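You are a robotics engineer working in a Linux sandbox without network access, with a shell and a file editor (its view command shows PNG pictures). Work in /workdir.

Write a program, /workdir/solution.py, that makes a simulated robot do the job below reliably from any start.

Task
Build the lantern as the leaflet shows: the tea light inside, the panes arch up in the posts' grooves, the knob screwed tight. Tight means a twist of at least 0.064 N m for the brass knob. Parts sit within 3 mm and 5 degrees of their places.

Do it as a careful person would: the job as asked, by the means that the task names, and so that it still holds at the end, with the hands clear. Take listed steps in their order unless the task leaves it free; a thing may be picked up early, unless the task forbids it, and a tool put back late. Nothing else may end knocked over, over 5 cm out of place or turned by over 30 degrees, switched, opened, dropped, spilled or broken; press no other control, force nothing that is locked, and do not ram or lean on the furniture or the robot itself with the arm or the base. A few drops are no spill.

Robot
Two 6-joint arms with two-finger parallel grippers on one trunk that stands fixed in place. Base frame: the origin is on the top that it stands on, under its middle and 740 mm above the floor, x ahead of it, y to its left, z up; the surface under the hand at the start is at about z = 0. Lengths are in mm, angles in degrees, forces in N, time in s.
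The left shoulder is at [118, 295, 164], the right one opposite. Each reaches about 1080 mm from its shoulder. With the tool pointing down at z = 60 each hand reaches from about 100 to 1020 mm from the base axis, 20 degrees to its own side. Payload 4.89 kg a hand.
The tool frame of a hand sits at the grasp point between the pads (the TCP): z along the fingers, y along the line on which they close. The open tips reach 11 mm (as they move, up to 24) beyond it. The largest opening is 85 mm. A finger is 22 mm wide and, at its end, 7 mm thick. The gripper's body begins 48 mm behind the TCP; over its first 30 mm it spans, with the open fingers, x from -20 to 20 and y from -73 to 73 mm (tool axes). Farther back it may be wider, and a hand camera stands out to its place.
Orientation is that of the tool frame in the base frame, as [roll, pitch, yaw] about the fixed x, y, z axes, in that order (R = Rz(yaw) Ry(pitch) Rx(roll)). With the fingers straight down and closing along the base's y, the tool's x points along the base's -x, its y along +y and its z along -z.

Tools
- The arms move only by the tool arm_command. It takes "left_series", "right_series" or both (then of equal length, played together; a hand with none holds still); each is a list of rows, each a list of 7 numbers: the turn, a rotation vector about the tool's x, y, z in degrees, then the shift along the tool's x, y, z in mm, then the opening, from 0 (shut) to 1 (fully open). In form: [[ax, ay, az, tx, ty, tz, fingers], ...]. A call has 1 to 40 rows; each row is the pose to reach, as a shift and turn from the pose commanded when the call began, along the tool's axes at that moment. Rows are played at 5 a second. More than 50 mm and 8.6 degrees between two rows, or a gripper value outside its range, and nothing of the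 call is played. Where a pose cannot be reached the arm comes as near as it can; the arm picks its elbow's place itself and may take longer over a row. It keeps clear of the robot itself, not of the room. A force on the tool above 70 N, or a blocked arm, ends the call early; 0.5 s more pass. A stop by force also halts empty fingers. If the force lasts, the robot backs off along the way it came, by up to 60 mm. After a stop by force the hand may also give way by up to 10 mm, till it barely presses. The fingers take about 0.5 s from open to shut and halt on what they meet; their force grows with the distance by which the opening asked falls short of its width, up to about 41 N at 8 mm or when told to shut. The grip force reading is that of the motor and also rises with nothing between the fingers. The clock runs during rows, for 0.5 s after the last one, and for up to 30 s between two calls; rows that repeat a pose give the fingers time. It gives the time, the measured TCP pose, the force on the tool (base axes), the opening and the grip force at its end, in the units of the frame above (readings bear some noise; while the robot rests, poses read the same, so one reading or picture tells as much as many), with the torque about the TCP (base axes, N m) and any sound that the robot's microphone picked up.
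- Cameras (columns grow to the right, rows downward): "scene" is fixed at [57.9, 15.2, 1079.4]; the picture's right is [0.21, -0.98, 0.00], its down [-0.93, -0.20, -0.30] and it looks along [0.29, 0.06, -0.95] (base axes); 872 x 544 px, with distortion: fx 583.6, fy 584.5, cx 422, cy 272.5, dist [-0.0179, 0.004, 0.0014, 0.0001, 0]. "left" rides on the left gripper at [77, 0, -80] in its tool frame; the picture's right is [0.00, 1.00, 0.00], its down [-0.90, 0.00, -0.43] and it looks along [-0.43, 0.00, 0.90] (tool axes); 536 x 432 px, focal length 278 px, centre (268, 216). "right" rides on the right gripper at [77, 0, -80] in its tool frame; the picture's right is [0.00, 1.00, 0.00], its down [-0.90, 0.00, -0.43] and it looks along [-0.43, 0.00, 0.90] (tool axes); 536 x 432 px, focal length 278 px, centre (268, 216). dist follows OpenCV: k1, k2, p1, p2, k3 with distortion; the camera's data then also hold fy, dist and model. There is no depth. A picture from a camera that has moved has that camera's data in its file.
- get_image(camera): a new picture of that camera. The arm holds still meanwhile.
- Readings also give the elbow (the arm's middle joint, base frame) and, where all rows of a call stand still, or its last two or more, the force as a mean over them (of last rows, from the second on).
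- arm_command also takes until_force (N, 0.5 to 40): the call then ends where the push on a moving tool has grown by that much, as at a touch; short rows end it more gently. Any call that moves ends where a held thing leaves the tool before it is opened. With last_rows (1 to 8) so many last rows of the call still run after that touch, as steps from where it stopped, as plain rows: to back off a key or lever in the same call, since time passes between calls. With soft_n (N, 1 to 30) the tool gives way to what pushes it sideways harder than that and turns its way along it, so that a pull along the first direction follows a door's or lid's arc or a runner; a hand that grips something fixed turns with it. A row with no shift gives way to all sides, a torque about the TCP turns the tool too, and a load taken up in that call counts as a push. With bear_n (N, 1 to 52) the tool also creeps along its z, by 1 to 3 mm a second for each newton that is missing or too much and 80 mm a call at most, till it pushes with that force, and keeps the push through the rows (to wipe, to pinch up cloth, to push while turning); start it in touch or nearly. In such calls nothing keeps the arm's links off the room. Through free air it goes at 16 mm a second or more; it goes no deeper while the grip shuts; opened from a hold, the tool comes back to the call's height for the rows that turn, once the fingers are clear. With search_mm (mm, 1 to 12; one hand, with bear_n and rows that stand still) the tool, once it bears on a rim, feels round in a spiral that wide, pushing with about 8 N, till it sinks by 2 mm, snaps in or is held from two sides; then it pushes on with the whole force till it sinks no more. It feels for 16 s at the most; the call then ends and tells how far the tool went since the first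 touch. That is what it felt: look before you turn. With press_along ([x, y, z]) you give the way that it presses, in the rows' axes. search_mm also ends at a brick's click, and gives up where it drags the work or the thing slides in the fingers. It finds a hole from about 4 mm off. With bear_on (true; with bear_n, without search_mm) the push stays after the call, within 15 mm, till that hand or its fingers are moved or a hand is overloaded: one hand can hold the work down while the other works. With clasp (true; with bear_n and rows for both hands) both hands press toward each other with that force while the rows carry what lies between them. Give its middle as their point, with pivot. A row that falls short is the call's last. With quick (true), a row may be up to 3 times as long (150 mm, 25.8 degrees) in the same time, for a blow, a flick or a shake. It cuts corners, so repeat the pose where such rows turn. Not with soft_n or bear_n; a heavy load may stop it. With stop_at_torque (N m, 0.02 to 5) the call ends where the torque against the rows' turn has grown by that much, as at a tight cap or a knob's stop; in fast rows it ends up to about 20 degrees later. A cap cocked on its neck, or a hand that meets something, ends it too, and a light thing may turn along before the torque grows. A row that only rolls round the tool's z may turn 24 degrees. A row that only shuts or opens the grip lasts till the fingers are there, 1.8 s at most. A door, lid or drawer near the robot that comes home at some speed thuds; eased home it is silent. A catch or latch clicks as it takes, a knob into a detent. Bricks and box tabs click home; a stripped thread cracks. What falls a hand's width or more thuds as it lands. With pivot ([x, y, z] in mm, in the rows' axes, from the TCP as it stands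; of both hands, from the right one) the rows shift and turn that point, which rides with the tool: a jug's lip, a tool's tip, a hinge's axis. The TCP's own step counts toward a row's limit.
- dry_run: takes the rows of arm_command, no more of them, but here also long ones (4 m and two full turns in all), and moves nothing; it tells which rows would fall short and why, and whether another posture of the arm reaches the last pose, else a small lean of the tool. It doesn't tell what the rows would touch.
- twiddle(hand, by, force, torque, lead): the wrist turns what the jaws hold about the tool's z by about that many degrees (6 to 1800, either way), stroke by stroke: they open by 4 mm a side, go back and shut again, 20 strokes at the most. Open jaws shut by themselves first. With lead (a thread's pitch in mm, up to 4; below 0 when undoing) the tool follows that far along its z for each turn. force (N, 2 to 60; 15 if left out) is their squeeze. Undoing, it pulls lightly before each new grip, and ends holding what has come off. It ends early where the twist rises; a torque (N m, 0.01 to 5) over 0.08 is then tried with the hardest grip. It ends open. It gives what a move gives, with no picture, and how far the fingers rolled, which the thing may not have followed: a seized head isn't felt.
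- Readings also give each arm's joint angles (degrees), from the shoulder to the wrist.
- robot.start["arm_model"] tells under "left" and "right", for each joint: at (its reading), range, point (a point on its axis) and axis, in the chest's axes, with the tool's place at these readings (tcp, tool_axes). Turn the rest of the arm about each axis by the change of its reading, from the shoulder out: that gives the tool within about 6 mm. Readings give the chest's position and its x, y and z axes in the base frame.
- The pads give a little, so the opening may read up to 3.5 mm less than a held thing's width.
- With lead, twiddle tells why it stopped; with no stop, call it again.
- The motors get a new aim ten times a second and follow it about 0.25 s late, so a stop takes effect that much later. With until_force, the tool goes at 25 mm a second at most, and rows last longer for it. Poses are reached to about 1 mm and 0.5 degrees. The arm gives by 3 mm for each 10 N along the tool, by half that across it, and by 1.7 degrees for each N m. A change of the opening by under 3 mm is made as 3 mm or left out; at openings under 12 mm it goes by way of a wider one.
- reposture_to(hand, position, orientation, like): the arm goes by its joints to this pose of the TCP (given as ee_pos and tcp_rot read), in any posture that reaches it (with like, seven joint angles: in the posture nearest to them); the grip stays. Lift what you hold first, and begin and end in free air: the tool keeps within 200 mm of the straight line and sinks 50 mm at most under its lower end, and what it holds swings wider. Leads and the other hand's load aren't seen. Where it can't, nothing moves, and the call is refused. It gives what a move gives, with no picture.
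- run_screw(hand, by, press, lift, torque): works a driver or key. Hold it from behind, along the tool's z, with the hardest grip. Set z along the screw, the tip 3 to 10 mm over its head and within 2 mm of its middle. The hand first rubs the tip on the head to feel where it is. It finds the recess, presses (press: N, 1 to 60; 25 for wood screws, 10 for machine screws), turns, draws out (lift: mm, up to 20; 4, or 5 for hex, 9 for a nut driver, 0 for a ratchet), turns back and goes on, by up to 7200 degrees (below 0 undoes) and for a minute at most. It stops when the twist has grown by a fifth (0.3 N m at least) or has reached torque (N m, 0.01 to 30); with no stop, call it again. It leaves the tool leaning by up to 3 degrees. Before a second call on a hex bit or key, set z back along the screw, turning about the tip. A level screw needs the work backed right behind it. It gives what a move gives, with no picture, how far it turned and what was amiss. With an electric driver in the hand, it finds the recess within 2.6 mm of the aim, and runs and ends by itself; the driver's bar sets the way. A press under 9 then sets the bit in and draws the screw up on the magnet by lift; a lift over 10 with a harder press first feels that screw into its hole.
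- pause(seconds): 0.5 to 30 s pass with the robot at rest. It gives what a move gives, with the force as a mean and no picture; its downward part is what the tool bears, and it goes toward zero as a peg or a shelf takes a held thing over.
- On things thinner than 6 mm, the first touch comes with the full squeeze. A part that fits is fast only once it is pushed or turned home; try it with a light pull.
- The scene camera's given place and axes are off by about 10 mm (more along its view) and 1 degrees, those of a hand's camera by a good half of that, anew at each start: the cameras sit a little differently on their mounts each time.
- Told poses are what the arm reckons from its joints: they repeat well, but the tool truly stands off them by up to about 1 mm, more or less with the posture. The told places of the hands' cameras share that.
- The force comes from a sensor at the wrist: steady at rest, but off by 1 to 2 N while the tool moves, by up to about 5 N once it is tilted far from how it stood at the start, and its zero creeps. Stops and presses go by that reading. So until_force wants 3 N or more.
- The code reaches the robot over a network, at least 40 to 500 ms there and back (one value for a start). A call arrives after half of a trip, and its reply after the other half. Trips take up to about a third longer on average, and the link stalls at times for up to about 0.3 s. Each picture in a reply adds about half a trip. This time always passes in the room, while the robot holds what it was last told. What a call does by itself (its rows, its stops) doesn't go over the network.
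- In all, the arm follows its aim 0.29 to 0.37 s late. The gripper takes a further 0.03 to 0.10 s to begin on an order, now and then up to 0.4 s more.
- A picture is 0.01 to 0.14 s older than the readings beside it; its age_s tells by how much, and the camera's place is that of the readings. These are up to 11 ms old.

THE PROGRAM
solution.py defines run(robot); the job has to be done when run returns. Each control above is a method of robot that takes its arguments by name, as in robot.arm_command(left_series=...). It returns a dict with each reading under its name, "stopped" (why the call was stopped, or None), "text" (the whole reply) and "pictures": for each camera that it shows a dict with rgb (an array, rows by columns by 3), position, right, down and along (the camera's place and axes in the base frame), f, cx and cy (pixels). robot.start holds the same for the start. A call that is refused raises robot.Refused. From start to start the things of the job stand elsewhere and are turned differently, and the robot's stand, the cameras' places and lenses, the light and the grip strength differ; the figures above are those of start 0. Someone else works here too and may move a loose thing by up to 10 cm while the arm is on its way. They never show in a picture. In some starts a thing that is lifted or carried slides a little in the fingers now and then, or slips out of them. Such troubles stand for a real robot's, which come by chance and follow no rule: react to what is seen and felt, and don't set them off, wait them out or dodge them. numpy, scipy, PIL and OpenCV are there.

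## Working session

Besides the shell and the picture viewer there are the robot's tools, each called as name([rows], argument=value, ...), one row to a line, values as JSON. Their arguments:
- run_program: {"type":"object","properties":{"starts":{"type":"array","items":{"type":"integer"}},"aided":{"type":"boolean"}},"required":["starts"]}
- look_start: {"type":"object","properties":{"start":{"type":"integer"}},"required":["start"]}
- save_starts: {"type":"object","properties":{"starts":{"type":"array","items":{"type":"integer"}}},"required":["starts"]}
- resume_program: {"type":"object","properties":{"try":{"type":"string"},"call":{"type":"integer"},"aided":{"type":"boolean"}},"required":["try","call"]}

Start 0 reads:
time: 0.0
left_ee_pos: [542.3, 495.1, 283.6]
left_tcp_rot: [-179.9, -0.1, 180.0]
left_wrist_force: [0.0, 0.0, 0.0]
left_moment: [0.0, 0.0, 0.0]
left_grip_width: 85.2
left_finger_force: 0.0
left_joint angles: [-24.8, -2.3, 0.0, 101.5, 99.1, 90.0, -24.8]
left_elbow: [47.1, 406.0, 589.0]
right_ee_pos: [474.3, -25.3, 287.9]
right_tcp_rot: [-180.0, 0.0, -180.0]
right_wrist_force: [0.0, 0.0, 0.0]
right_moment: [0.0, 0.0, 0.0]
right_grip_width: 85.2
right_finger_force: 0.1
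right_joint angles: [30.1, 9.2, 0.0, 88.7, 97.9, 90.0, 30.1]
right_elbow: [115.1, -379.9, 583.8]
chest position: [0.2, -0.0, 163.9]
chest axes: [[1.0, 0.0, 0.0], [0.0, 1.0, 0.0], [0.0, 0.0, 1.0]]
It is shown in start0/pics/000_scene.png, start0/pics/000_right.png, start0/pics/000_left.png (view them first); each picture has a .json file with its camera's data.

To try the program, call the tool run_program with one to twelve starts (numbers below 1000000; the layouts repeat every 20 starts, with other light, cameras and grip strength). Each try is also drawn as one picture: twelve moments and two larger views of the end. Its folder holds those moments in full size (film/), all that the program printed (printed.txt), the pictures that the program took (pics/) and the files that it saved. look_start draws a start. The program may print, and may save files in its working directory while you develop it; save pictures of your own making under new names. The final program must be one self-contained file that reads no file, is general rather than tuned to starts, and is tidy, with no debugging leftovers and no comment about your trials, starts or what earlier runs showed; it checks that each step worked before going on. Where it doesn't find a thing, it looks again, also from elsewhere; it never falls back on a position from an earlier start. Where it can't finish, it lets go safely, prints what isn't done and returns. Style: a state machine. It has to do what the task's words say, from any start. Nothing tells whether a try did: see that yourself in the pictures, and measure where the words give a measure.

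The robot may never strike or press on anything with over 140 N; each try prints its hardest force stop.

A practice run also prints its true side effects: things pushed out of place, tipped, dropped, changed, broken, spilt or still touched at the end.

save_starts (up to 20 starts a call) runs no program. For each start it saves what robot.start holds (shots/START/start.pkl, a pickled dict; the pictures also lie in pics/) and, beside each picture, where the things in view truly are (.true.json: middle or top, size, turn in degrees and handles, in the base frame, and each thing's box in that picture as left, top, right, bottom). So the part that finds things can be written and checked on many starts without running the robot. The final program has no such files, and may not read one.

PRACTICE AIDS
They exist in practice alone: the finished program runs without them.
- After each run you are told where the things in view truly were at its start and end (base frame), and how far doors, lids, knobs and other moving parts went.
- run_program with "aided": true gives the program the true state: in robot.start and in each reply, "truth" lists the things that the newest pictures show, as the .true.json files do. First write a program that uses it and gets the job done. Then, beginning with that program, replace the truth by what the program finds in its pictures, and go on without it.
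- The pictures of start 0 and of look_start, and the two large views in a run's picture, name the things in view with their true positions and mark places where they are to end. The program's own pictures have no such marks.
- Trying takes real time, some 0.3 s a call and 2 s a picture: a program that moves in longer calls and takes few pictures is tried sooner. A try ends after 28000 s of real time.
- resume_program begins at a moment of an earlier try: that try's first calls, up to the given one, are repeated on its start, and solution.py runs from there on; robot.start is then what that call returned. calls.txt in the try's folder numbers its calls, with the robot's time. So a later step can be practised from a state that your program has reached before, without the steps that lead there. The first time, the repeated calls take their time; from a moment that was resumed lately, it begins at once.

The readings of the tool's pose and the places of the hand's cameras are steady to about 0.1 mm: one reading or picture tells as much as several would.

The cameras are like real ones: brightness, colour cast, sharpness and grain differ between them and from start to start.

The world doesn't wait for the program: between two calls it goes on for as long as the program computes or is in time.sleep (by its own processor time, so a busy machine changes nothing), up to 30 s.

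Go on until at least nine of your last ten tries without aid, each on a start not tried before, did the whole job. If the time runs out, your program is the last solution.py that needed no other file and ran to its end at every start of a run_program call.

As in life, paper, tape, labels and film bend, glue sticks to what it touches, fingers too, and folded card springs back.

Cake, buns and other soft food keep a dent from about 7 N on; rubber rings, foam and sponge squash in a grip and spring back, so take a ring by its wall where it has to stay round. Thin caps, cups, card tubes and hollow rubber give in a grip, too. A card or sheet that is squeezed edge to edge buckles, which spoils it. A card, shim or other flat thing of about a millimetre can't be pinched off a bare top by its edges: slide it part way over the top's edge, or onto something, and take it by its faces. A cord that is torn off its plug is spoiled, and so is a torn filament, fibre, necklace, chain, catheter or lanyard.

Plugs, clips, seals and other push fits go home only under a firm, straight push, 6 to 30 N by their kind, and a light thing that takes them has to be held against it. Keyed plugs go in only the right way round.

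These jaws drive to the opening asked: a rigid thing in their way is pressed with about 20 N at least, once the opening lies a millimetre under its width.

```bash
cd /workdir && ls -laR . | head -50 && cat start0/pics/*.json; nproc; free -g; python3 -V
```

```text
.:
total 16
drwxr-xr-x  4 agent agent 4096 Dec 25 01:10 .
drwxr-xr-x 22 root  root  4096 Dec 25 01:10 ..
drwxr-xr-x  2 agent agent 4096 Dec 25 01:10 pics
drwxr-xr-x  3 agent agent 4096 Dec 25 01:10 start0

./pics:
total 8
drwxr-xr-x 2 agent agent 4096 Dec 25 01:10 .
drwxr-xr-x 4 agent agent 4096 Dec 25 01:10 ..

./start0:
total 12
drwxr-xr-x 3 agent agent 4096 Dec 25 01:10 .
drwxr-xr-x 4 agent agent 4096 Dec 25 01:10 ..
drwxr-xr-x 2 agent agent 4096 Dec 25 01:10 pics

./start0/pics:
total 1212
drwxr-xr-x 2 agent agent   4096 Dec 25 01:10 .
drwxr-xr-x 3 agent agent   4096 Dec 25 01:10 ..
-rw-r--r-- 1 agent agent    193 Jan  1  1970 000_left.json
-rw-r--r-- 1 agent agent 316512 Jan  1  1970 000_left.png
-rw-r--r-- 1 agent agent    191 Jan  1  1970 000_right.json
-rw-r--r-- 1 agent agent 267800 Jan  1  1970 000_right.png
-rw-r--r-- 1 agent agent    271 Jan  1  1970 000_scene.json
-rw-r--r-- 1 agent agent 630739 Jan  1  1970 000_scene.png
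{"position": [466.9, 495.3, 363.8], "right": [0.0004, 1.0, -0.0015], "down": [0.9033, 0.0002, 0.4291], "along": [0.4291, -0.0014, -0.9033], "f": 277.5, "cx": 268.0, "cy": 216.0, "age_s": 0.032}{"position": [396.5, -25.2, 368.4], "right": [0.0006, 1.0, 0.0004], "down": [0.9025, -0.0008, 0.4307], "along": [0.4307, 0.0001, -0.9025], "f": 277.5, "cx": 268.0, "cy": 216.0, "age_s": 0.05}{"position": [57.9, 15.2, 1079.4], "right": [0.2055, -0.9787, 0.0], "down": [-0.9332, -0.1959, -0.3013], "along": [0.2948, 0.0619, -0.9535], "f": 583.6, "cx": 422.0, "cy": 272.5, "fy": 584.5, "dist": [-0.0179, 0.004, 0.0014, 0.0001, 0], "model": "radial", "age_s": 0.101}2
               total        used        free      shared  buff/cache   available
Mem:               3           0           3           0           0           3
Swap:              0           0           0
Python 3.13.15
```

View /workdir/start0/pics/000_scene.png

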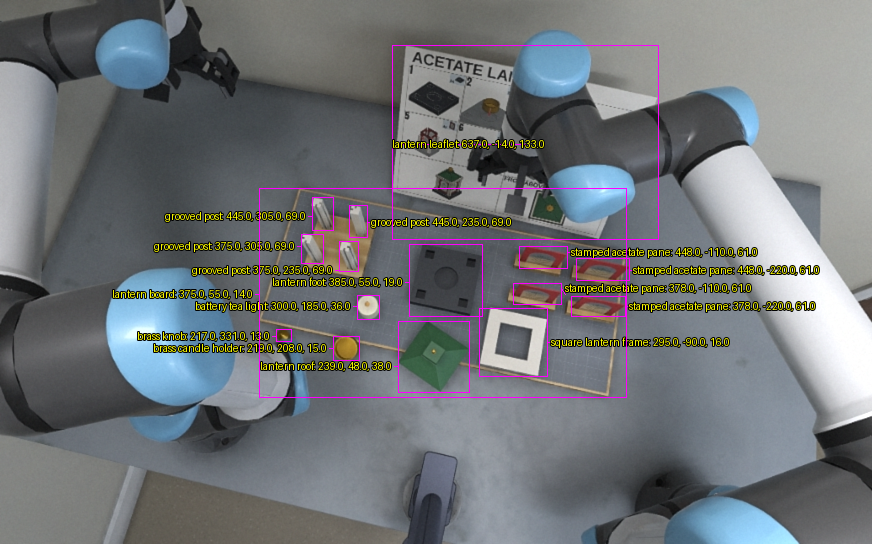

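View /workdir/start0/pics/000_right.png

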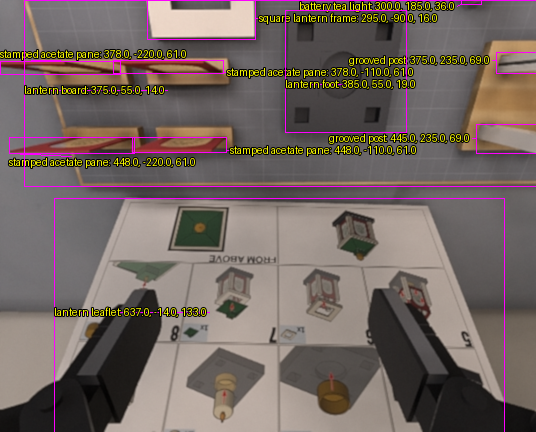

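View /workdir/start0/pics/000_left.png

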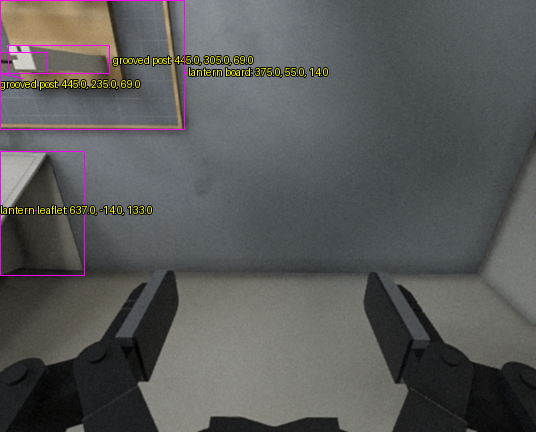

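save_starts(starts=[0,1,2,3,4,5,6,7,8,9,10,11,12,13,14,15,16,17,18,19])

```text
shots/0: start.pkl, pics/000_scene.true.json, pics/000_right.true.json, pics/000_left.true.json
shots/1: start.pkl, pics/000_scene.true.json, pics/000_right.true.json, pics/000_left.true.json
shots/2: start.pkl, pics/000_scene.true.json, pics/000_right.true.json, pics/000_left.true.json
shots/3: start.pkl, pics/000_scene.true.json, pics/000_right.true.json, pics/000_left.true.json
shots/4: start.pkl, pics/000_scene.true.json, pics/000_right.true.json, pics/000_left.true.json
shots/5: start.pkl, pics/000_scene.true.json, pics/000_right.true.json, pics/000_left.true.json
shots/6: start.pkl, pics/000_scene.true.json, pics/000_right.true.json, pics/000_left.true.json
shots/7: start.pkl, pics/000_scene.true.json, pics/000_right.true.json, pics/000_left.true.json
shots/8: start.pkl, pics/000_scene.true.json, pics/000_right.true.json, pics/000_left.true.json
shots/9: start.pkl, pics/000_scene.true.json, pics/000_right.true.json, pics/000_left.true.json
shots/10: start.pkl, pics/000_scene.true.json, pics/000_right.true.json, pics/000_left.true.json
shots/11: start.pkl, pics/000_scene.true.json, pics/000_right.true.json, pics/000_left.true.json
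shots/12: start.pkl, pics/000_scene.true.json, pics/000_right.true.json, pics/000_left.true.json
shots/13: start.pkl, pics/000_scene.true.json, pics/000_right.true.json, pics/000_left.true.json
shots/14: start.pkl, pics/000_scene.true.json, pics/000_right.true.json, pics/000_left.true.json
shots/15: start.pkl, pics/000_scene.true.json, pics/000_right.true.json, pics/000_left.true.json
shots/16: start.pkl, pics/000_scene.true.json, pics/000_right.true.json, pics/000_left.true.json
shots/17: start.pkl, pics/000_scene.true.json, pics/000_right.true.json, pics/000_left.true.json
shots/18: start.pkl, pics/000_scene.true.json, pics/000_right.true.json, pics/000_left.true.json
shots/19: start.pkl, pics/000_scene.true.json, pics/000_right.true.json, pics/000_left.true.json
```

```bash
cd /workdir && ls -R shots/0; cat shots/0/pics/000_scene.true.json; python3 -c "
import pickle
d=pickle.load(open('shots/0/start.pkl','rb'))
for k,v in d.items():
    if k=='pictures':
        for c,p in v.items(): print(c,{a:(b if a!='rgb' else b.shape) for a,b in p.items()})
    else: print(k,':',v)
"; pip list 2>/dev/null
```

```text
shots/0:
pics
start.pkl

shots/0/pics:
000_left.json
000_left.png
000_left.true.json
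000_right.json
000_right.png
000_right.true.json
000_scene.json
000_scene.png
000_scene.true.json
{"time_s": 0.0, "things": [{"name": "brass candle holder", "centre": [219.0, 208.0, 15.0], "size": [44.0, 44.0, 20.0], "yaw": 39.0, "tilt": 15, "foot_top_z": [-3.0, 33.0], "box": [333, 336, 359, 360]}, {"name": "battery tea light", "centre": [300.0, 185.0, 36.0], "size": [38.0, 38.0, 54.0], "yaw": -15.0, "tilt": 0, "foot_top_z": [9.0, 63.0], "box": [357, 295, 379, 319]}, {"name": "grooved post", "centre": [375.0, 305.0, 69.0], "size": [16.0, 16.0, 120.0], "yaw": -90.0, "tilt": 0, "foot_top_z": [9.0, 129.0], "box": [301, 234, 323, 263]}, {"name": "grooved post", "centre": [445.0, 305.0, 69.0], "size": [16.0, 16.0, 120.0], "yaw": 0.0, "tilt": 0, "foot_top_z": [9.0, 129.0], "box": [312, 197, 333, 230]}, {"name": "grooved post", "centre": [375.0, 235.0, 69.0], "size": [16.0, 16.0, 120.0], "yaw": 0.0, "tilt": 0, "foot_top_z": [9.0, 129.0], "box": [339, 241, 358, 271]}, {"name": "grooved post", "centre": [445.0, 235.0, 69.0], "size": [16.0, 16.0, 120.0], "yaw": 180.0, "tilt": 0, "foot_top_z": [9.0, 129.0], "box": [349, 205, 367, 237]}, {"name": "stamped acetate pane", "centre": [448.0, -110.0, 61.0], "size": [72.0, 2.0, 104.0], "yaw": -90.0, "tilt": 2, "foot_top_z": [9.0, 113.0], "box": [519, 246, 567, 268]}, {"name": "stamped acetate pane", "centre": [378.0, -110.0, 61.0], "size": [72.0, 2.0, 104.0], "yaw": -90.0, "tilt": 2, "foot_top_z": [9.0, 113.0], "box": [513, 283, 561, 304]}, {"name": "stamped acetate pane", "centre": [448.0, -220.0, 61.0], "size": [72.0, 2.0, 104.0], "yaw": -90.0, "tilt": 2, "foot_top_z": [9.0, 113.0], "box": [576, 258, 629, 280]}, {"name": "stamped acetate pane", "centre": [378.0, -220.0, 61.0], "size": [72.0, 2.0, 104.0], "yaw": -90.0, "tilt": 2, "foot_top_z":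 [9.0, 113.0], "box": [571, 296, 625, 316]}, {"name": "square lantern frame", "centre": [295.0, -90.0, 16.0], "size": [106.0, 106.0, 14.0], "yaw": -90.0, "tilt": 0, "foot_top_z": [9.0, 23.0], "box": [479, 308, 547, 376]}, {"name": "lantern roof", "centre": [239.0, 48.0, 38.0], "size": [94.0, 94.0, 58.0], "yaw": -22.0, "tilt": 0, "foot_top_z": [9.0, 67.0], "box": [398, 321, 469, 392]}, {"name": "brass knob", "centre": [217.0, 331.0, 13.0], "size": [24.0, 24.0, 26.0], "yaw": 105.0, "tilt": 0, "foot_top_z": [0.0, 26.0], "box": [276, 329, 291, 341]}, {"name": "lantern leaflet", "centre": [637.0, -14.0, 133.0], "size": [420.0, 193.0, 265.0], "yaw": -92.0, "tilt": 0, "foot_top_z": [0.0, 265.0], "box": [392, 45, 658, 239]}, {"name": "lantern foot", "centre": [385.0, 55.0, 19.0], "size": [116.0, 116.0, 20.0], "yaw": -90.0, "tilt": 0, "foot_top_z": [9.0, 29.0], "box": [409, 244, 482, 316]}, {"name": "lantern board", "centre": [375.0, 55.0, 14.0], "size": [660.0, 280.0, 27.0], "yaw": -90.0, "tilt": 0, "foot_top_z": [0.0, 27.0], "box": [259, 188, 626, 397]}]}stopped : None
text : time: 0.0
left_ee_pos: [542.3, 495.1, 283.6]
left_tcp_rot: [-179.9, -0.1, 180.0]
left_wrist_force: [0.0, 0.0, 0.0]
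left_moment: [0.0, 0.0, 0.0]
left_grip_width: 85.2
left_finger_force: 0.0
left_joint angles: [-24.8, -2.3, 0.0, 101.5, 99.1, 90.0, -24.8]
left_elbow: [47.1, 406.0, 589.0]
right_ee_pos: [474.3, -25.3, 287.9]
right_tcp_rot: [-180.0, 0.0, -180.0]
right_wrist_force: [0.0, 0.0, 0.0]
right_moment: [0.0, 0.0, 0.0]
right_grip_width: 85.2
right_finger_force: 0.1
right_joint angles: [30.1, 9.2, 0.0, 88.7, 97.9, 90.0, 30.1]
right_elbow: [115.1, -379.9, 583.8]
chest position: [0.2, -0.0, 163.9]
chest axes: [[1.0, 0.0, 0.0], [0.0, 1.0, 0.0], [0.0, 0.0, 1.0]]
time : 0.0
left_ee_pos : [542.3, 495.1, 283.6]
left_tcp_rot : [-179.9, -0.1, 180.0]
left_wrist_force : [0.0, 0.0, 0.0]
left_moment : [0.0, 0.0, 0.0]
left_grip_width : 85.2
left_finger_force : 0.0
left_joint angles : [-24.8, -2.3, 0.0, 101.5, 99.1, 90.0, -24.8]
left_elbow : [47.1, 406.0, 589.0]
right_ee_pos : [474.3, -25.3, 287.9]
right_tcp_rot : [-180.0, 0.0, -180.0]
right_wrist_force : [0.0, 0.0, 0.0]
right_moment : [0.0, 0.0, 0.0]
right_grip_width : 85.2
right_finger_force : 0.1
right_joint angles : [30.1, 9.2, 0.0, 88.7, 97.9, 90.0, 30.1]
right_elbow : [115.1, -379.9, 583.8]
chest position : [0.2, -0.0, 163.9]
chest axes : [[1.0, 0.0, 0.0], [0.0, 1.0, 0.0], [0.0, 0.0, 1.0]]
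scene {'position': array([  57.9,   15.2, 1079.4]), 'right': array([ 0.2055, -0.9787,  0.    ]), 'down': array([-0.9332, -0.1959, -0.3013]), 'along': array([ 0.2948,  0.0619, -0.9535]), 'f': 583.6, 'cx': 422.0, 'cy': 272.5, 'fy': 584.5, 'dist': array([-0.0179,  0.004 ,  0.0014,  0.0001,  0.    ]), 'model': 'radial', 'age_s': 0.101, 'rgb': (544, 872, 3)}
right {'position': array([396.5, -25.2, 368.4]), 'right': array([6.e-04, 1.e+00, 4.e-04]), 'down': array([ 9.025e-01, -8.000e-04,  4.307e-01]), 'along': array([ 4.307e-01,  1.000e-04, -9.025e-01]), 'f': 277.5, 'cx': 268.0, 'cy': 216.0, 'age_s': 0.05, 'rgb': (432, 536, 3)}
left {'position': array([466.9, 495.3, 363.8]), 'right': array([ 4.0e-04,  1.0e+00, -1.5e-03]), 'down': array([9.033e-01, 2.000e-04, 4.291e-01]), 'along': array([ 0.4291, -0.0014, -0.9033]), 'f': 277.5, 'cx': 268.0, 'cy': 216.0, 'age_s': 0.032, 'rgb': (432, 536, 3)}
arm_model : {'left': {'at': [-24.82, -2.32, 0.0, 101.52, 99.11, 89.96, -24.81], 'range': [[-170.0, 170.0], [-95.0, 112.0], [0.0, 0.0], [2.0, 164.0], [-66.0, 273.0], [-170.0, 170.0], [-175.0, 175.0]], 'point': [[60.0, 420.0, 0.0], [117.9, 294.7, 0.0], [117.9, 294.7, 0.0], [47.3, 406.4, 424.7], [398.6, 568.8, 362.0], [451.9, 453.6, 362.0], [542.5, 495.4, 261.8]], 'axis': [[0.0, 0.0, -1.0], [-0.4197, 0.9077, 0.0], [0.0, 0.0, 0.0], [-0.4197, 0.9077, 0.0], [0.4197, -0.9077, 0.0], [0.9077, 0.4197, -0.0016], [0.0012, 0.0013, 1.0]], 'slides': [False, False, False, False, False, False, False], 'tcp': [542.3, 495.2, 119.8], 'tool_axes': [[-1.0, -0.0001, 0.0012], [-0.0001, 1.0, -0.0013], [-0.0012, -0.0013, -1.0]]}, 'right': {'at': [30.07, 9.18, 0.0, 88.7, 97.92, 90.01, 30.07], 'range': [[-170.0, 170.0], [-95.0, 112.0], [0.0, 0.0], [2.0, 164.0], [-66.0, 273.0], [-170.0, 170.0], [-175.0, 175.0]], 'point':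 [[60.0, -420.0, 0.0], [-9.1, -300.6, 0.0], [-9.1, -300.6, 0.0], [115.2, -380.0, 419.6], [451.2, -185.4, 365.8], [387.6, -75.5, 365.8], [474.2, -25.4, 265.9]], 'axis': [[0.0, 0.0, 1.0], [-0.5011, 0.8654, 0.0], [0.0, 0.0, 0.0], [-0.5011, 0.8654, 0.0], [0.5011, -0.8654, 0.0], [-0.8654, -0.5011, -0.0007], [0.0007, 0.0003, -1.0]], 'slides': [False, False, False, False, False, False, False], 'tcp': [474.3, -25.3, 123.8], 'tool_axes': [[-1.0, -0.0001, -0.0007], [-0.0001, 1.0, 0.0003], [0.0007, 0.0003, -1.0]]}}
```

```bash
cd /workdir && mkdir -p v && python3 -c "
import pickle,numpy as np,cv2,json
ims=[]
for s in range(20):
    d=pickle.load(open(f'shots/{s}/start.pkl','rb'))
    im=d['pictures']['scene']['rgb'][:,:,::-1].copy()
    print(s,im.shape,d['pictures']['scene']['position'],d['pictures']['scene']['along'],d['pictures']['scene']['f'],d['left_ee_pos'],d['right_ee_pos'],d['chest position'], d['pictures']['left']['rgb'].shape, d['pictures']['left']['f'])
    cv2.putText(im,str(s),(10,30),0,1,(0,255,255),2)
    ims.append(cv2.resize(im,(872,544)))
for k in range(5):
    a=ims[4*k:4*k+4]
    cv2.imwrite(f'v/sc{k}.png',np.vstack([np.hstack(a[:2]),np.hstack(a[2:])]))
for s in range(20):
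    t=json.load(open(f'shots/{s}/pics/000_scene.true.json'))['things']
    print(s)
    for x in t: print('   ',x['name'],x['centre'],x['size'],x['yaw'],x['tilt'],x['foot_top_z'])
" > v/layouts.txt; head -130 v/layouts.txt
```

```text
0 (544, 872, 3) [  57.9   15.2 1079.4] [ 0.2948  0.0619 -0.9535] 583.6 [542.3, 495.1, 283.6] [474.3, -25.3, 287.9] [0.2, -0.0, 163.9] (432, 536, 3) 277.5
1 (544, 872, 3) [ 135.3   68.7 1022.4] [ 0.254  -0.01   -0.9672] 736.5 [506.8, 349.6, 352.9] [560.3, -28.0, 258.2] [-0.0, 0.1, 164.1] (432, 536, 3) 277.5
2 (544, 872, 3) [-88.8   4.4 831.8] [ 0.4672  0.0293 -0.8837] 419.6 [501.5, 251.6, 349.8] [593.7, -153.9, 264.9] [0.1, -0.0, 164.0] (432, 536, 3) 277.5
3 (544, 872, 3) [ 75.3 111.3 959.7] [ 0.3593 -0.2176 -0.9075] 548.4 [548.6, 116.0, 264.1] [601.8, -380.6, 287.5] [-0.1, 0.1, 164.1] (432, 536, 3) 277.5
4 (544, 872, 3) [111.4 165.9 971.6] [ 0.2923 -0.3308 -0.8973] 602.3 [549.9, 111.3, 327.8] [531.4, -419.5, 281.5] [0.1, -0.0, 164.2] (432, 536, 3) 277.5
5 (544, 872, 3) [124.3 -21.  990.1] [ 0.2506  0.024  -0.9678] 736.5 [523.1, 202.8, 267.6] [579.4, -245.1, 252.4] [-0.0, 0.1, 164.1] (432, 536, 3) 277.5
6 (544, 872, 3) [  27.2 -137.4 1031.8] [ 0.2618  0.1183 -0.9578] 736.5 [473.6, 29.0, 288.3] [513.5, -282.0, 271.8] [-0.1, 0.2, 164.1] (432, 536, 3) 277.5
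7 (544, 872, 3) [ 15.3  12.9 989.6] [ 0.263  -0.0051 -0.9648] 505.5 [478.1, 293.5, 260.9] [548.1, -118.3, 319.8] [0.0, -0.1, 164.0] (432, 536, 3) 277.5
8 (544, 872, 3) [  73.1  -41.9 1079.8] [ 0.3179  0.2082 -0.925 ] 602.3 [585.5, 389.2, 345.7] [557.2, -59.2, 265.0] [-0.1, -0.0, 163.7] (432, 536, 3) 277.5
9 (544, 872, 3) [  1.6 641.8 641.9] [ 0.3021 -0.7277 -0.6158] 736.5 [526.4, 193.7, 287.1] [525.9, -196.3, 335.2] [-0.1, -0.1, 164.1] (432, 536, 3) 277.5
10 (544, 872, 3) [-153.8   68.5 1311.3] [ 0.4009 -0.057  -0.9143] 736.5 [512.7, 228.6, 344.6] [642.4, -275.6, 319.4] [0.2, 0.0, 164.0] (432, 536, 3) 277.5
11 (544, 872, 3) [-142.7   17.6 1364.4] [ 0.3854 -0.0682 -0.9202] 736.5 [532.2, 178.0, 285.9] [623.7, -465.5, 325.6] [-0.1, 0.1, 164.0] (432, 536, 3) 277.5
12 (544, 872, 3) [-95.6  14.8 827.5] [ 0.4012  0.0924 -0.9113] 473.4 [586.8, 418.0, 296.4] [559.5, -43.3, 311.3] [0.2, 0.1, 163.9] (432, 536, 3) 277.5
13 (544, 872, 3) [  -3.    73.4 1032.6] [ 0.2921 -0.0339 -0.9558] 471.2 [508.4, 237.8, 276.4] [503.6, -247.4, 277.4] [-0.1, 0.1, 164.1] (432, 536, 3) 277.5
14 (544, 872, 3) [ -55.2  159.6 1359.3] [ 0.2985 -0.1697 -0.9392] 623.2 [543.0, 141.6, 324.6] [590.7, -422.8, 319.5] [-0.2, -0.0, 164.0] (432, 536, 3) 277.5
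15 (544, 872, 3) [ 35.5 127.5 976.1] [ 0.3843 -0.0614 -0.9212] 736.5 [460.6, 419.7, 309.0] [558.6, -52.6, 288.9] [-0.2, -0.0, 163.9] (432, 536, 3) 277.5
16 (544, 872, 3) [  13.9  115.6 1070.6] [ 0.3331 -0.0456 -0.9418] 588.4 [674.6, 393.2, 257.8] [592.7, -166.8, 326.0] [-0.0, -0.1, 164.0] (432, 536, 3) 277.5
17 (544, 872, 3) [  58.3  -51.9 1017.7] [ 0.3255  0.1707 -0.93  ] 519.4 [626.2, 334.5, 319.4] [658.7, -189.9, 257.4] [0.0, 0.1, 163.9] (432, 536, 3) 277.5
18 (544, 872, 3) [ 105.   -42.6 1061.2] [ 0.2672  0.0157 -0.9635] 602.3 [554.9, 82.7, 321.7] [655.8, -461.8, 259.3] [-0.1, -0.1, 164.0] (432, 536, 3) 277.5
19 (544, 872, 3) [ -36.2  -89.8 1341.7] [ 0.3607  0.1405 -0.922 ] 736.5 [538.0, 379.6, 351.2] [554.3, -89.7, 345.8] [0.1, 0.1, 164.0] (432, 536, 3) 277.5
0
    brass candle holder [219.0, 208.0, 15.0] [44.0, 44.0, 20.0] 39.0 15 [-3.0, 33.0]
    battery tea light [300.0, 185.0, 36.0] [38.0, 38.0, 54.0] -15.0 0 [9.0, 63.0]
    grooved post [375.0, 305.0, 69.0] [16.0, 16.0, 120.0] -90.0 0 [9.0, 129.0]
    grooved post [445.0, 305.0, 69.0] [16.0, 16.0, 120.0] 0.0 0 [9.0, 129.0]
    grooved post [375.0, 235.0, 69.0] [16.0, 16.0, 120.0] 0.0 0 [9.0, 129.0]
    grooved post [445.0, 235.0, 69.0] [16.0, 16.0, 120.0] 180.0 0 [9.0, 129.0]
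    stamped acetate pane [448.0, -110.0, 61.0] [72.0, 2.0, 104.0] -90.0 2 [9.0, 113.0]
    stamped acetate pane [378.0, -110.0, 61.0] [72.0, 2.0, 104.0] -90.0 2 [9.0, 113.0]
    stamped acetate pane [448.0, -220.0, 61.0] [72.0, 2.0, 104.0] -90.0 2 [9.0, 113.0]
    stamped acetate pane [378.0, -220.0, 61.0] [72.0, 2.0, 104.0] -90.0 2 [9.0, 113.0]
    square lantern frame [295.0, -90.0, 16.0] [106.0, 106.0, 14.0] -90.0 0 [9.0, 23.0]
    lantern roof [239.0, 48.0, 38.0] [94.0, 94.0, 58.0] -22.0 0 [9.0, 67.0]
    brass knob [217.0, 331.0, 13.0] [24.0, 24.0, 26.0] 105.0 0 [0.0, 26.0]
    lantern leaflet [637.0, -14.0, 133.0] [420.0, 193.0, 265.0] -92.0 0 [0.0, 265.0]
    lantern foot [385.0, 55.0, 19.0] [116.0, 116.0, 20.0] -90.0 0 [9.0, 29.0]
    lantern board [375.0, 55.0, 14.0] [660.0, 280.0, 27.0] -90.0 0 [0.0, 27.0]
1
    brass candle holder [289.0, 258.0, 19.0] [44.0, 44.0, 20.0] 63.0 0 [9.0, 29.0]
    battery tea light [286.0, 22.0, 36.0] [38.0, 38.0, 54.0] 119.0 0 [9.0, 63.0]
    grooved post [375.0, 305.0, 69.0] [16.0, 16.0, 120.0] -90.0 0 [9.0, 129.0]
    grooved post [445.0, 305.0, 69.0] [16.0, 16.0, 120.0] 0.0 0 [9.0, 129.0]
    grooved post [375.0, 235.0, 69.0] [16.0, 16.0, 120.0] 0.0 0 [9.0, 129.0]
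    grooved post [445.0, 235.0, 69.0] [16.0, 16.0, 120.0] 180.0 0 [9.0, 129.0]
    stamped acetate pane [448.0, -110.0, 61.0] [72.0, 2.0, 104.0] -90.0 2 [9.0, 113.0]
    stamped acetate pane [378.0, -110.0, 61.0] [72.0, 2.0, 104.0] -90.0 2 [9.0, 113.0]
    stamped acetate pane [448.0, -220.0, 61.0] [72.0, 2.0, 104.0] -90.0 2 [9.0, 113.0]
    stamped acetate pane [378.0, -220.0, 61.0] [72.0, 2.0, 104.0] -90.0 2 [9.0, 113.0]
    square lantern frame [295.0, -90.0, 16.0] [106.0, 106.0, 14.0] -90.0 0 [9.0, 23.0]
    lantern roof [291.0, -231.0, 38.0] [94.0, 94.0, 58.0] 14.0 0 [9.0, 67.0]
    brass knob [220.0, 289.0, 13.0] [24.0, 24.0, 26.0] 1.0 0 [0.0, 26.0]
    lantern leaflet [635.0, 59.0, 133.0] [420.0, 193.0, 265.0] -91.0 0 [0.0, 265.0]
    lantern foot [385.0, 55.0, 19.0] [116.0, 116.0, 20.0] -90.0 0 [9.0, 29.0]
    lantern board [375.0, 55.0, 14.0] [660.0, 280.0, 27.0] -90.0 0 [0.0, 27.0]
2
    brass candle holder [282.0, 286.0, 19.0] [44.0, 44.0, 20.0] -133.0 0 [9.0, 29.0]
    battery tea light [219.0, -27.0, 32.0] [38.0, 38.0, 54.0] -49.0 22 [-3.0, 67.0]
    grooved post [375.0, 255.0, 69.0] [16.0, 16.0, 120.0] -90.0 0 [9.0, 129.0]
    grooved post [445.0, 255.0, 69.0] [16.0, 16.0, 120.0] 0.0 0 [9.0, 129.0]
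    grooved post [375.0, 185.0, 69.0] [16.0, 16.0, 120.0] 0.0 0 [9.0, 129.0]
    grooved post [445.0, 185.0, 69.0] [16.0, 16.0, 120.0] -180.0 0 [9.0, 129.0]
    stamped acetate pane [448.0, -160.0, 61.0] [72.0, 2.0, 104.0] -90.0 2 [9.0, 113.0]
    stamped acetate pane [378.0, -160.0, 61.0] [72.0, 2.0, 104.0] -90.0 2 [9.0, 113.0]
    stamped acetate pane [448.0, -270.0, 61.0] [72.0, 2.0, 104.0] -90.0 2 [9.0, 113.0]
    stamped acetate pane [378.0, -270.0, 61.0] [72.0, 2.0, 104.0] -90.0 2 [9.0, 113.0]
    square lantern frame [295.0, -140.0, 16.0] [106.0, 106.0, 14.0] -90.0 0 [9.0, 23.0]
    lantern roof [292.0, -272.0, 38.0] [94.0, 94.0, 58.0] -90.0 0 [9.0, 67.0]
    brass knob [236.0, 139.0, 22.0] [24.0, 24.0, 26.0] -168.0 0 [9.0, 35.0]
    lantern leaflet [638.0, -56.0, 133.0] [420.0, 193.0, 265.0] -89.0 0 [0.0, 265.0]
    lantern foot [385.0, 5.0, 19.0] [116.0, 116.0, 20.0] -90.0 0 [9.0, 29.0]
    lantern board [375.0, 5.0, 14.0] [660.0, 280.0, 27.0] -90.0 0 [0.0, 27.0]
3
    brass candle holder [274.0, -49.0, 19.0] [44.0, 44.0, 20.0] -144.0 0 [9.0, 29.0]
    battery tea light [207.0, 153.0, 27.0] [38.0, 38.0, 54.0] -142.0 0 [0.0, 54.0]
    grooved post [375.0, 155.0, 69.0] [16.0, 16.0, 120.0] -90.0 0 [9.0, 129.0]
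    grooved post [445.0, 155.0, 69.0] [16.0, 16.0, 120.0] 0.0 0 [9.0, 129.0]
    grooved post [375.0, 85.0, 69.0] [16.0, 16.0, 120.0] 0.0 0 [9.0, 129.0]
    grooved post [445.0, 85.0, 69.0] [16.0, 16.0, 120.0] -180.0 0 [9.0, 129.0]
    stamped acetate pane [448.0, -260.0, 61.0] [72.0, 2.0, 104.0] -90.0 2 [9.0, 113.0]
    stamped acetate pane [378.0, -260.0, 61.0] [72.0, 2.0, 104.0] -90.0 2 [9.0, 113.0]
    stamped acetate pane [448.0, -370.0, 61.0] [72.0, 2.0, 104.0] -90.0 2 [9.0, 113.0]
    stamped acetate pane [378.0, -370.0, 61.0] [72.0, 2.0, 104.0] -90.0 2 [9.0, 113.0]
    square lantern frame [281.0, -244.0, 16.0] [106.0, 106.0, 14.0] -174.0 0 [9.0, 23.0]
    lantern roof [292.0, -372.0, 38.0] [94.0, 94.0, 58.0] -90.0 0 [9.0, 67.0]
    brass knob [264.0, 46.0, 22.0] [24.0, 24.0, 26.0] -77.0 0 [9.0, 35.0]
    lantern leaflet [644.0, -96.0, 133.0] [420.0, 193.0, 265.0] -91.0 0 [0.0, 265.0]
    lantern foot [385.0, -95.0, 19.0] [116.0, 116.0, 20.0] -90.0 0 [9.0, 29.0]
    lantern board [375.0, -95.0, 14.0] [660.0, 280.0, 27.0] -90.0 0 [0.0, 27.0]
4
    brass candle holder [205.0, 3.0, 10.0] [44.0, 44.0, 20.0] 115.0 0 [0.0, 20.0]
    battery tea light [242.0, -88.0, 36.0] [38.0, 38.0, 54.0] -134.0 0 [9.0, 63.0]
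    grooved post [375.0, 105.0, 69.0] [16.0, 16.0, 120.0] -90.0 0 [9.0, 129.0]
    grooved post [445.0, 105.0, 69.0] [16.0, 16.0, 120.0] 0.0 0 [9.0, 129.0]
    grooved post [375.0, 35.0, 69.0] [16.0, 16.0, 120.0] 0.0 0 [9.0, 129.0]
    grooved post [445.0, 35.0, 69.0] [16.0, 16.0, 120.0] 180.0 0 [9.0, 129.0]
    stamped acetate pane [448.0, -310.0, 61.0] [72.0, 2.0, 104.0] -90.0 2 [9.0, 113.0]
    stamped acetate pane [378.0, -310.0, 61.0] [72.0, 2.0, 104.0] -90.0 2 [9.0, 113.0]
    stamped acetate pane [448.0, -420.0, 61.0] [72.0, 2.0, 104.0] -90.0 2 [9.0, 113.0]
    stamped acetate pane [378.0, -420.0, 61.0] [72.0, 2.0, 104.0] -90.0 2 [9.0, 113.0]
    square lantern frame [243.0, -208.0, 16.0] [106.0, 106.0, 14.0] -165.0 0 [9.0, 23.0]
    lantern roof [305.0, -372.0, 38.0] [94.0, 94.0, 58.0] -23.0 0 [9.0, 67.0]
    brass knob [271.0, 141.0, 22.0] [24.0, 24.0, 26.0] -15.0 0 [9.0, 35.0]
    lantern leaflet [644.0, -248.0, 133.0] [420.0, 193.0, 265.0] -90.0 0 [0.0, 265.0]
    lantern foot [385.0, -145.0, 19.0] [116.0, 116.0, 20.0] -90.0 0 [9.0, 29.0]
    lantern board [375.0, -145.0, 14.0] [660.0, 280.0, 27.0] -90.0 0 [0.0, 27.0]
5
    brass candle holder [501.0, 272.0, 19.0] [44.0, 44.0, 20.0] 145.0 0 [9.0, 29.0]
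    battery tea light [194.0, 297.0, 19.0] [38.0, 38.0, 54.0] 84.0 91 [-4.0, 41.0]
    grooved post [375.0, 255.0, 69.0] [16.0, 16.0, 120.0] -90.0 0 [9.0, 129.0]
    grooved post [445.0, 255.0, 69.0] [16.0, 16.0, 120.0] 0.0 0 [9.0, 129.0]
    grooved post [375.0, 185.0, 69.0] [16.0, 16.0, 120.0] 0.0 0 [9.0, 129.0]
    grooved post [445.0, 185.0, 69.0] [16.0, 16.0, 120.0] 180.0 0 [9.0, 129.0]
    stamped acetate pane [448.0, -160.0, 61.0] [72.0, 2.0, 104.0] -90.0 2 [9.0, 113.0]
    stamped acetate pane [378.0, -160.0, 61.0] [72.0, 2.0, 104.0] -90.0 2 [9.0, 113.0]
    stamped acetate pane [448.0, -270.0, 61.0] [72.0, 2.0, 104.0] -90.0 2 [9.0, 113.0]
    stamped acetate pane [378.0, -270.0, 61.0] [72.0, 2.0, 104.0] -90.0 2 [9.0, 113.0]
    square lantern frame [214.0, 68.0, 14.0] [106.0, 106.0, 14.0] 7.0 7 [0.0, 27.0]
    lantern roof [273.0, -181.0, 38.0] [94.0, 94.0, 58.0] -101.0 0 [9.0, 67.0]
    brass knob [210.0, -70.0, 13.0] [24.0, 24.0, 26.0] -115.0 0 [0.0, 26.0]
    lantern leaflet [637.0, -2.0, 133.0] [420.0, 193.0, 265.0] -91.0 0 [0.0, 265.0]
    lantern foot [385.0, 5.0, 19.0] [116.0, 116.0, 20.0] -90.0 0 [9.0, 29.0]
    lantern board [375.0, 5.0, 14.0] [660.0, 280.0, 27.0] -90.0 0 [0.0, 27.0]
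6
    brass candle holder [151.0, 187.0, 19.0] [44.0, 44.0, 20.0] -69.0 0 [9.0, 29.0]
    battery tea light [185.0, -4.0, 36.0] [38.0, 38.0, 54.0] -66.0 0 [9.0, 63.0]
    grooved post [275.0, 155.0, 69.0] [16.0, 16.0, 120.0] -90.0 0 [9.0, 129.0]
    grooved post [345.0, 155.0, 69.0] [16.0, 16.0, 120.0] 0.0 0 [9.0, 129.0]
    grooved post [275.0, 85.0, 69.0] [16.0, 16.0, 120.0] 0.0 0 [9.0, 129.0]
    grooved post [345.0, 85.0, 69.0] [16.0, 16.0, 120.0] -180.0 0 [9.0, 129.0]
    stamped acetate pane [349.0, -260.0, 61.0] [72.0, 2.0, 104.0] -90.0 3 [9.0, 112.0]
```

View /workdir/v/sc0.png

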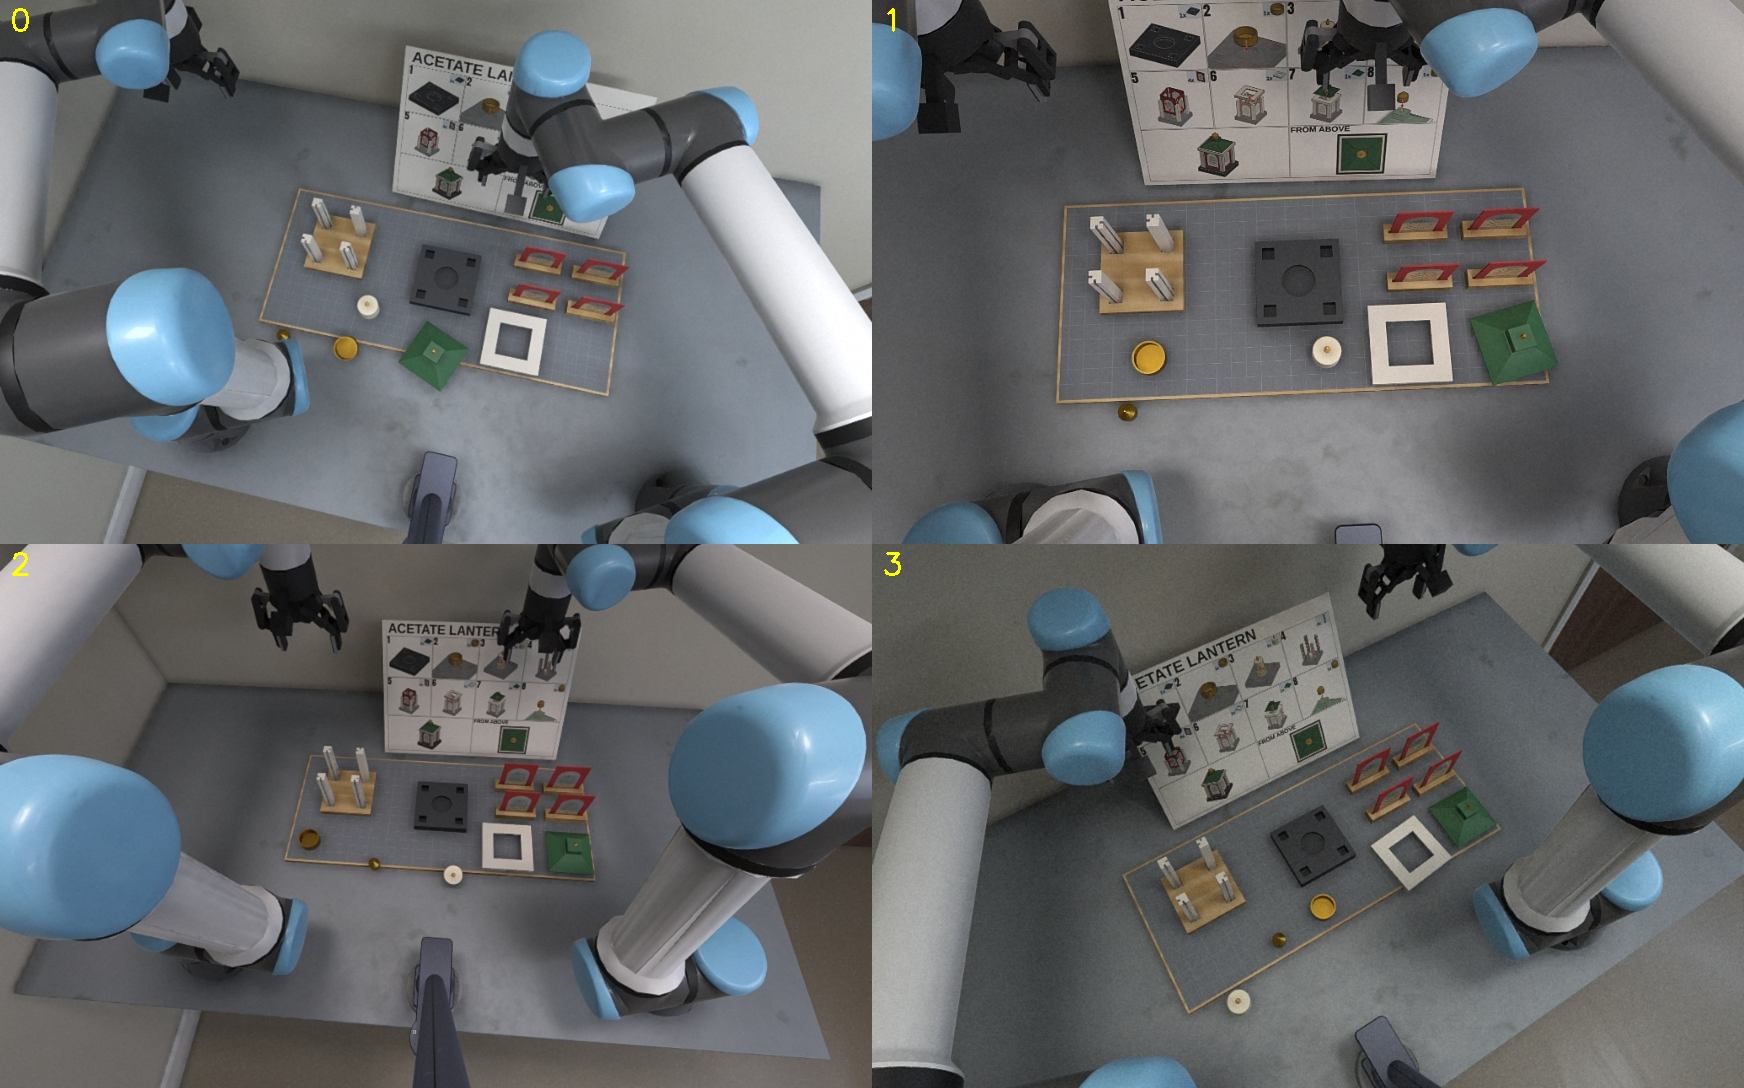

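```bash
cd /workdir && python3 -c "
import json
for s in range(20):
    t=json.load(open(f'shots/{s}/pics/000_scene.true.json'))['things']
    o=[]
    for x in t:
        n=x['name'].split()[-1]
        if n in('post','pane'): continue
        o.append(f\"{n}{[int(v) for v in x['centre']]} y{int(x['yaw'])}\"+(f\" T{x['tilt']}\" if x['tilt'] else ''))
    print(s,' | '.join(o))
    print('     ',[(x['name'].split()[-1],int(x['yaw']),x['tilt']) for x in t if x['name'].split()[-1] in ('post','pane')].__repr__().replace('\'',''))
"
```

```text
0 holder[219, 208, 15] y39 T15 | light[300, 185, 36] y-15 | frame[295, -90, 16] y-90 | roof[239, 48, 38] y-22 | knob[217, 331, 13] y105 | leaflet[637, -14, 133] y-92 | foot[385, 55, 19] y-90 | board[375, 55, 14] y-90
      [(post, -90, 0), (post, 0, 0), (post, 0, 0), (post, 180, 0), (pane, -90, 2), (pane, -90, 2), (pane, -90, 2), (pane, -90, 2)]
1 holder[289, 258, 19] y63 | light[286, 22, 36] y119 | frame[295, -90, 16] y-90 | roof[291, -231, 38] y14 | knob[220, 289, 13] y1 | leaflet[635, 59, 133] y-91 | foot[385, 55, 19] y-90 | board[375, 55, 14] y-90
      [(post, -90, 0), (post, 0, 0), (post, 0, 0), (post, 180, 0), (pane, -90, 2), (pane, -90, 2), (pane, -90, 2), (pane, -90, 2)]
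2 holder[282, 286, 19] y-133 | light[219, -27, 32] y-49 T22 | frame[295, -140, 16] y-90 | roof[292, -272, 38] y-90 | knob[236, 139, 22] y-168 | leaflet[638, -56, 133] y-89 | foot[385, 5, 19] y-90 | board[375, 5, 14] y-90
      [(post, -90, 0), (post, 0, 0), (post, 0, 0), (post, -180, 0), (pane, -90, 2), (pane, -90, 2), (pane, -90, 2), (pane, -90, 2)]
3 holder[274, -49, 19] y-144 | light[207, 153, 27] y-142 | frame[281, -244, 16] y-174 | roof[292, -372, 38] y-90 | knob[264, 46, 22] y-77 | leaflet[644, -96, 133] y-91 | foot[385, -95, 19] y-90 | board[375, -95, 14] y-90
      [(post, -90, 0), (post, 0, 0), (post, 0, 0), (post, -180, 0), (pane, -90, 2), (pane, -90, 2), (pane, -90, 2), (pane, -90, 2)]
4 holder[205, 3, 10] y115 | light[242, -88, 36] y-134 | frame[243, -208, 16] y-165 | roof[305, -372, 38] y-23 | knob[271, 141, 22] y-15 | leaflet[644, -248, 133] y-90 | foot[385, -145, 19] y-90 | board[375, -145, 14] y-90
      [(post, -90, 0), (post, 0, 0), (post, 0, 0), (post, 180, 0), (pane, -90, 2), (pane, -90, 2), (pane, -90, 2), (pane, -90, 2)]
5 holder[501, 272, 19] y145 | light[194, 297, 19] y84 T91 | frame[214, 68, 14] y7 T7 | roof[273, -181, 38] y-101 | knob[210, -70, 13] y-115 | leaflet[637, -2, 133] y-91 | foot[385, 5, 19] y-90 | board[375, 5, 14] y-90
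      [(post, -90, 0), (post, 0, 0), (post, 0, 0), (post, 180, 0), (pane, -90, 2), (pane, -90, 2), (pane, -90, 2), (pane, -90, 2)]
6 holder[151, 187, 19] y-69 | light[185, -4, 36] y-66 | frame[196, -240, 16] y-90 | roof[193, -372, 38] y-90 | knob[165, -151, 22] y-45 | leaflet[532, -82, 133] y-90 | foot[286, -95, 19] y-90 | board[276, -95, 14] y-90
      [(post, -90, 0), (post, 0, 0), (post, 0, 0), (post, -180, 0), (pane, -90, 3), (pane, -90, 2), (pane, -90, 0), (pane, -90, 0)]
7 holder[168, 200, 15] y-171 T15 | light[279, 107, 36] y104 | frame[157, -17, 14] y127 T5 | roof[226, -227, 38] y38 | knob[194, 147, 22] y-15 | leaflet[586, -39, 133] y-89 | foot[335, 5, 19] y-90 | board[325, 5, 14] y-90
      [(post, -90, 0), (post, 0, 0), (post, 0, 0), (post, 180, 0), (pane, -90, 2), (pane, -90, 2), (pane, -90, 2), (pane, -90, 2)]
8 holder[206, 310, 10] y-157 | light[259, 227, 36] y-159 | frame[237, -87, 16] y126 | roof[528, -222, 36] y-2 T15 | knob[286, 94, 22] y33 | leaflet[641, 134, 133] y-92 | foot[385, 55, 19] y-90 | board[375, 55, 14] y-90
      [(post, -90, 0), (post, 0, 0), (post, 0, 0), (post, 180, 0), (pane, -90, 2), (pane, -90, 2), (pane, -90, 2), (pane, -90, 2)]
9 holder[178, 73, 17] y58 T21 | light[442, 282, 36] y-176 | frame[169, -53, 14] y106 T6 | roof[242, -272, 38] y-90 | knob[211, 152, 22] y1 | leaflet[581, 27, 133] y-89 | foot[335, 5, 19] y-90 | board[325, 5, 14] y-90
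      [(post, -90, 0), (post, 0, 0), (post, 0, 0), (post, 180, 0), (pane, -90, 2), (pane, -90, 2), (pane, -90, 2), (pane, -90, 2)]
10 holder[234, 30, 19] y-73 | light[160, -84, 27] y-3 | frame[245, -140, 16] y-90 | roof[242, -272, 38] y-90 | knob[451, 238, 22] y1 | leaflet[589, 9, 133] y-92 | foot[335, 5, 19] y-90 | board[325, 5, 14] y-90
      [(post, -90, 0), (post, 0, 0), (post, 0, 0), (post, -180, 0), (pane, -90, 2), (pane, -90, 2), (pane, -90, 2), (pane, -90, 2)]
11 holder[251, 69, 19] y120 | light[322, 190, 36] y-129 | frame[220, -137, 14] y70 T6 | roof[292, -322, 38] y-90 | knob[239, -30, 22] y-174 | leaflet[633, -43, 133] y-90 | foot[385, -45, 19] y-90 | board[375, -45, 14] y-90
      [(post, -90, 0), (post, 0, 0), (post, 0, 0), (post, -180, 0), (pane, -90, 2), (pane, -90, 2), (pane, -90, 2), (pane, -90, 2)]
12 holder[204, 316, 19] y-151 | light[168, 219, 31] y-44 T21 | frame[174, 58, 15] y119 T6 | roof[166, -114, 35] y-99 T11 | knob[276, 248, 22] y-147 | leaflet[592, 130, 133] y-92 | foot[335, 55, 19] y-90 | board[325, 55, 14] y-90
      [(post, -90, 0), (post, 0, 0), (post, 0, 0), (post, -180, 0), (pane, -90, 2), (pane, -90, 2), (pane, -90, 2), (pane, -90, 2)]
13 holder[142, 110, 19] y-86 | light[182, -12, 36] y-127 | frame[131, -170, 16] y23 T7 | roof[192, -322, 38] y-90 | knob[204, 210, 22] y60 | leaflet[537, -52, 133] y-88 | foot[285, -45, 19] y-90 | board[275, -45, 14] y-90
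      [(post, -90, 0), (post, 0, 0), (post, 0, 0), (post, -180, 0), (pane, -90, 2), (pane, -90, 2), (pane, -90, 2), (pane, -90, 2)]
14 holder[229, 190, 17] y22 T23 | light[283, 111, 36] y-119 | frame[214, -95, 14] y-133 T5 | roof[292, -372, 38] y-90 | knob[220, 51, 13] y-68 | leaflet[632, -136, 133] y-91 | foot[385, -95, 19] y-90 | board[375, -95, 14] y-90
      [(post, -90, 0), (post, 0, 0), (post, 0, 0), (post, 180, 0), (pane, -90, 2), (pane, -90, 2), (pane, -90, 2), (pane, -90, 2)]
15 holder[301, 246, 19] y-180 | light[208, 179, 27] y-178 | frame[228, 29, 15] y60 T7 | roof[292, -222, 38] y-90 | knob[337, 303, 22] y-63 | leaflet[642, 80, 133] y-91 | foot[385, 55, 19] y-90 | board[375, 55, 14] y-90
      [(post, -90, 0), (post, 0, 0), (post, 0, 0), (post, -180, 0), (pane, -90, 2), (pane, -90, 2), (pane, -90, 2), (pane, -90, 2)]
16 holder[264, 197, 19] y158 | light[194, -36, 19] y-85 T91 | frame[295, -190, 16] y-90 | roof[292, -322, 38] y-90 | knob[453, 245, 22] y65 | leaflet[638, -60, 133] y-90 | foot[385, -45, 19] y-90 | board[375, -45, 14] y-90
      [(post, -90, 0), (post, 0, 0), (post, 0, 0), (post, 180, 0), (pane, -90, 2), (pane, -90, 2), (pane, -90, 2), (pane, -90, 2)]
17 holder[247, 315, 19] y-36 | light[499, 285, 36] y89 | frame[207, -33, 13] y10 T6 | roof[292, -222, 38] y-90 | knob[262, 60, 22] y-152 | leaflet[639, 64, 133] y-88 | foot[385, 55, 19] y-90 | board[375, 55, 14] y-90
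      [(post, -90, 0), (post, 0, 0), (post, 0, 0), (post, -180, 0), (pane, -90, 2), (pane, -90, 2), (pane, -90, 2), (pane, -90, 2)]
18 holder[279, 178, 19] y157 | light[211, 204, 27] y-91 | frame[218, -8, 14] y83 T7 | roof[305, -296, 38] y-175 | knob[221, -176, 17] y-72 T26 | leaflet[647, -182, 133] y-90 | foot[385, -45, 19] y-90 | board[375, -45, 14] y-90
      [(post, -90, 0), (post, 0, 0), (post, 0, 0), (post, -180, 0), (pane, -90, 2), (pane, -90, 2), (pane, -90, 2), (pane, -90, 2)]
19 holder[309, 331, 19] y142 | light[193, 277, 19] y85 T91 | frame[239, 54, 16] y-30 | roof[307, -115, 38] y78 | knob[240, 188, 22] y8 | leaflet[640, 55, 133] y-90 | foot[385, 55, 19] y-90 | board[375, 55, 14] y-90
      [(post, -90, 0), (post, 0, 0), (post, 0, 0), (post, 180, 0), (pane, -90, 2), (pane, -90, 2), (pane, -90, 2), (pane, -90, 2)]
```

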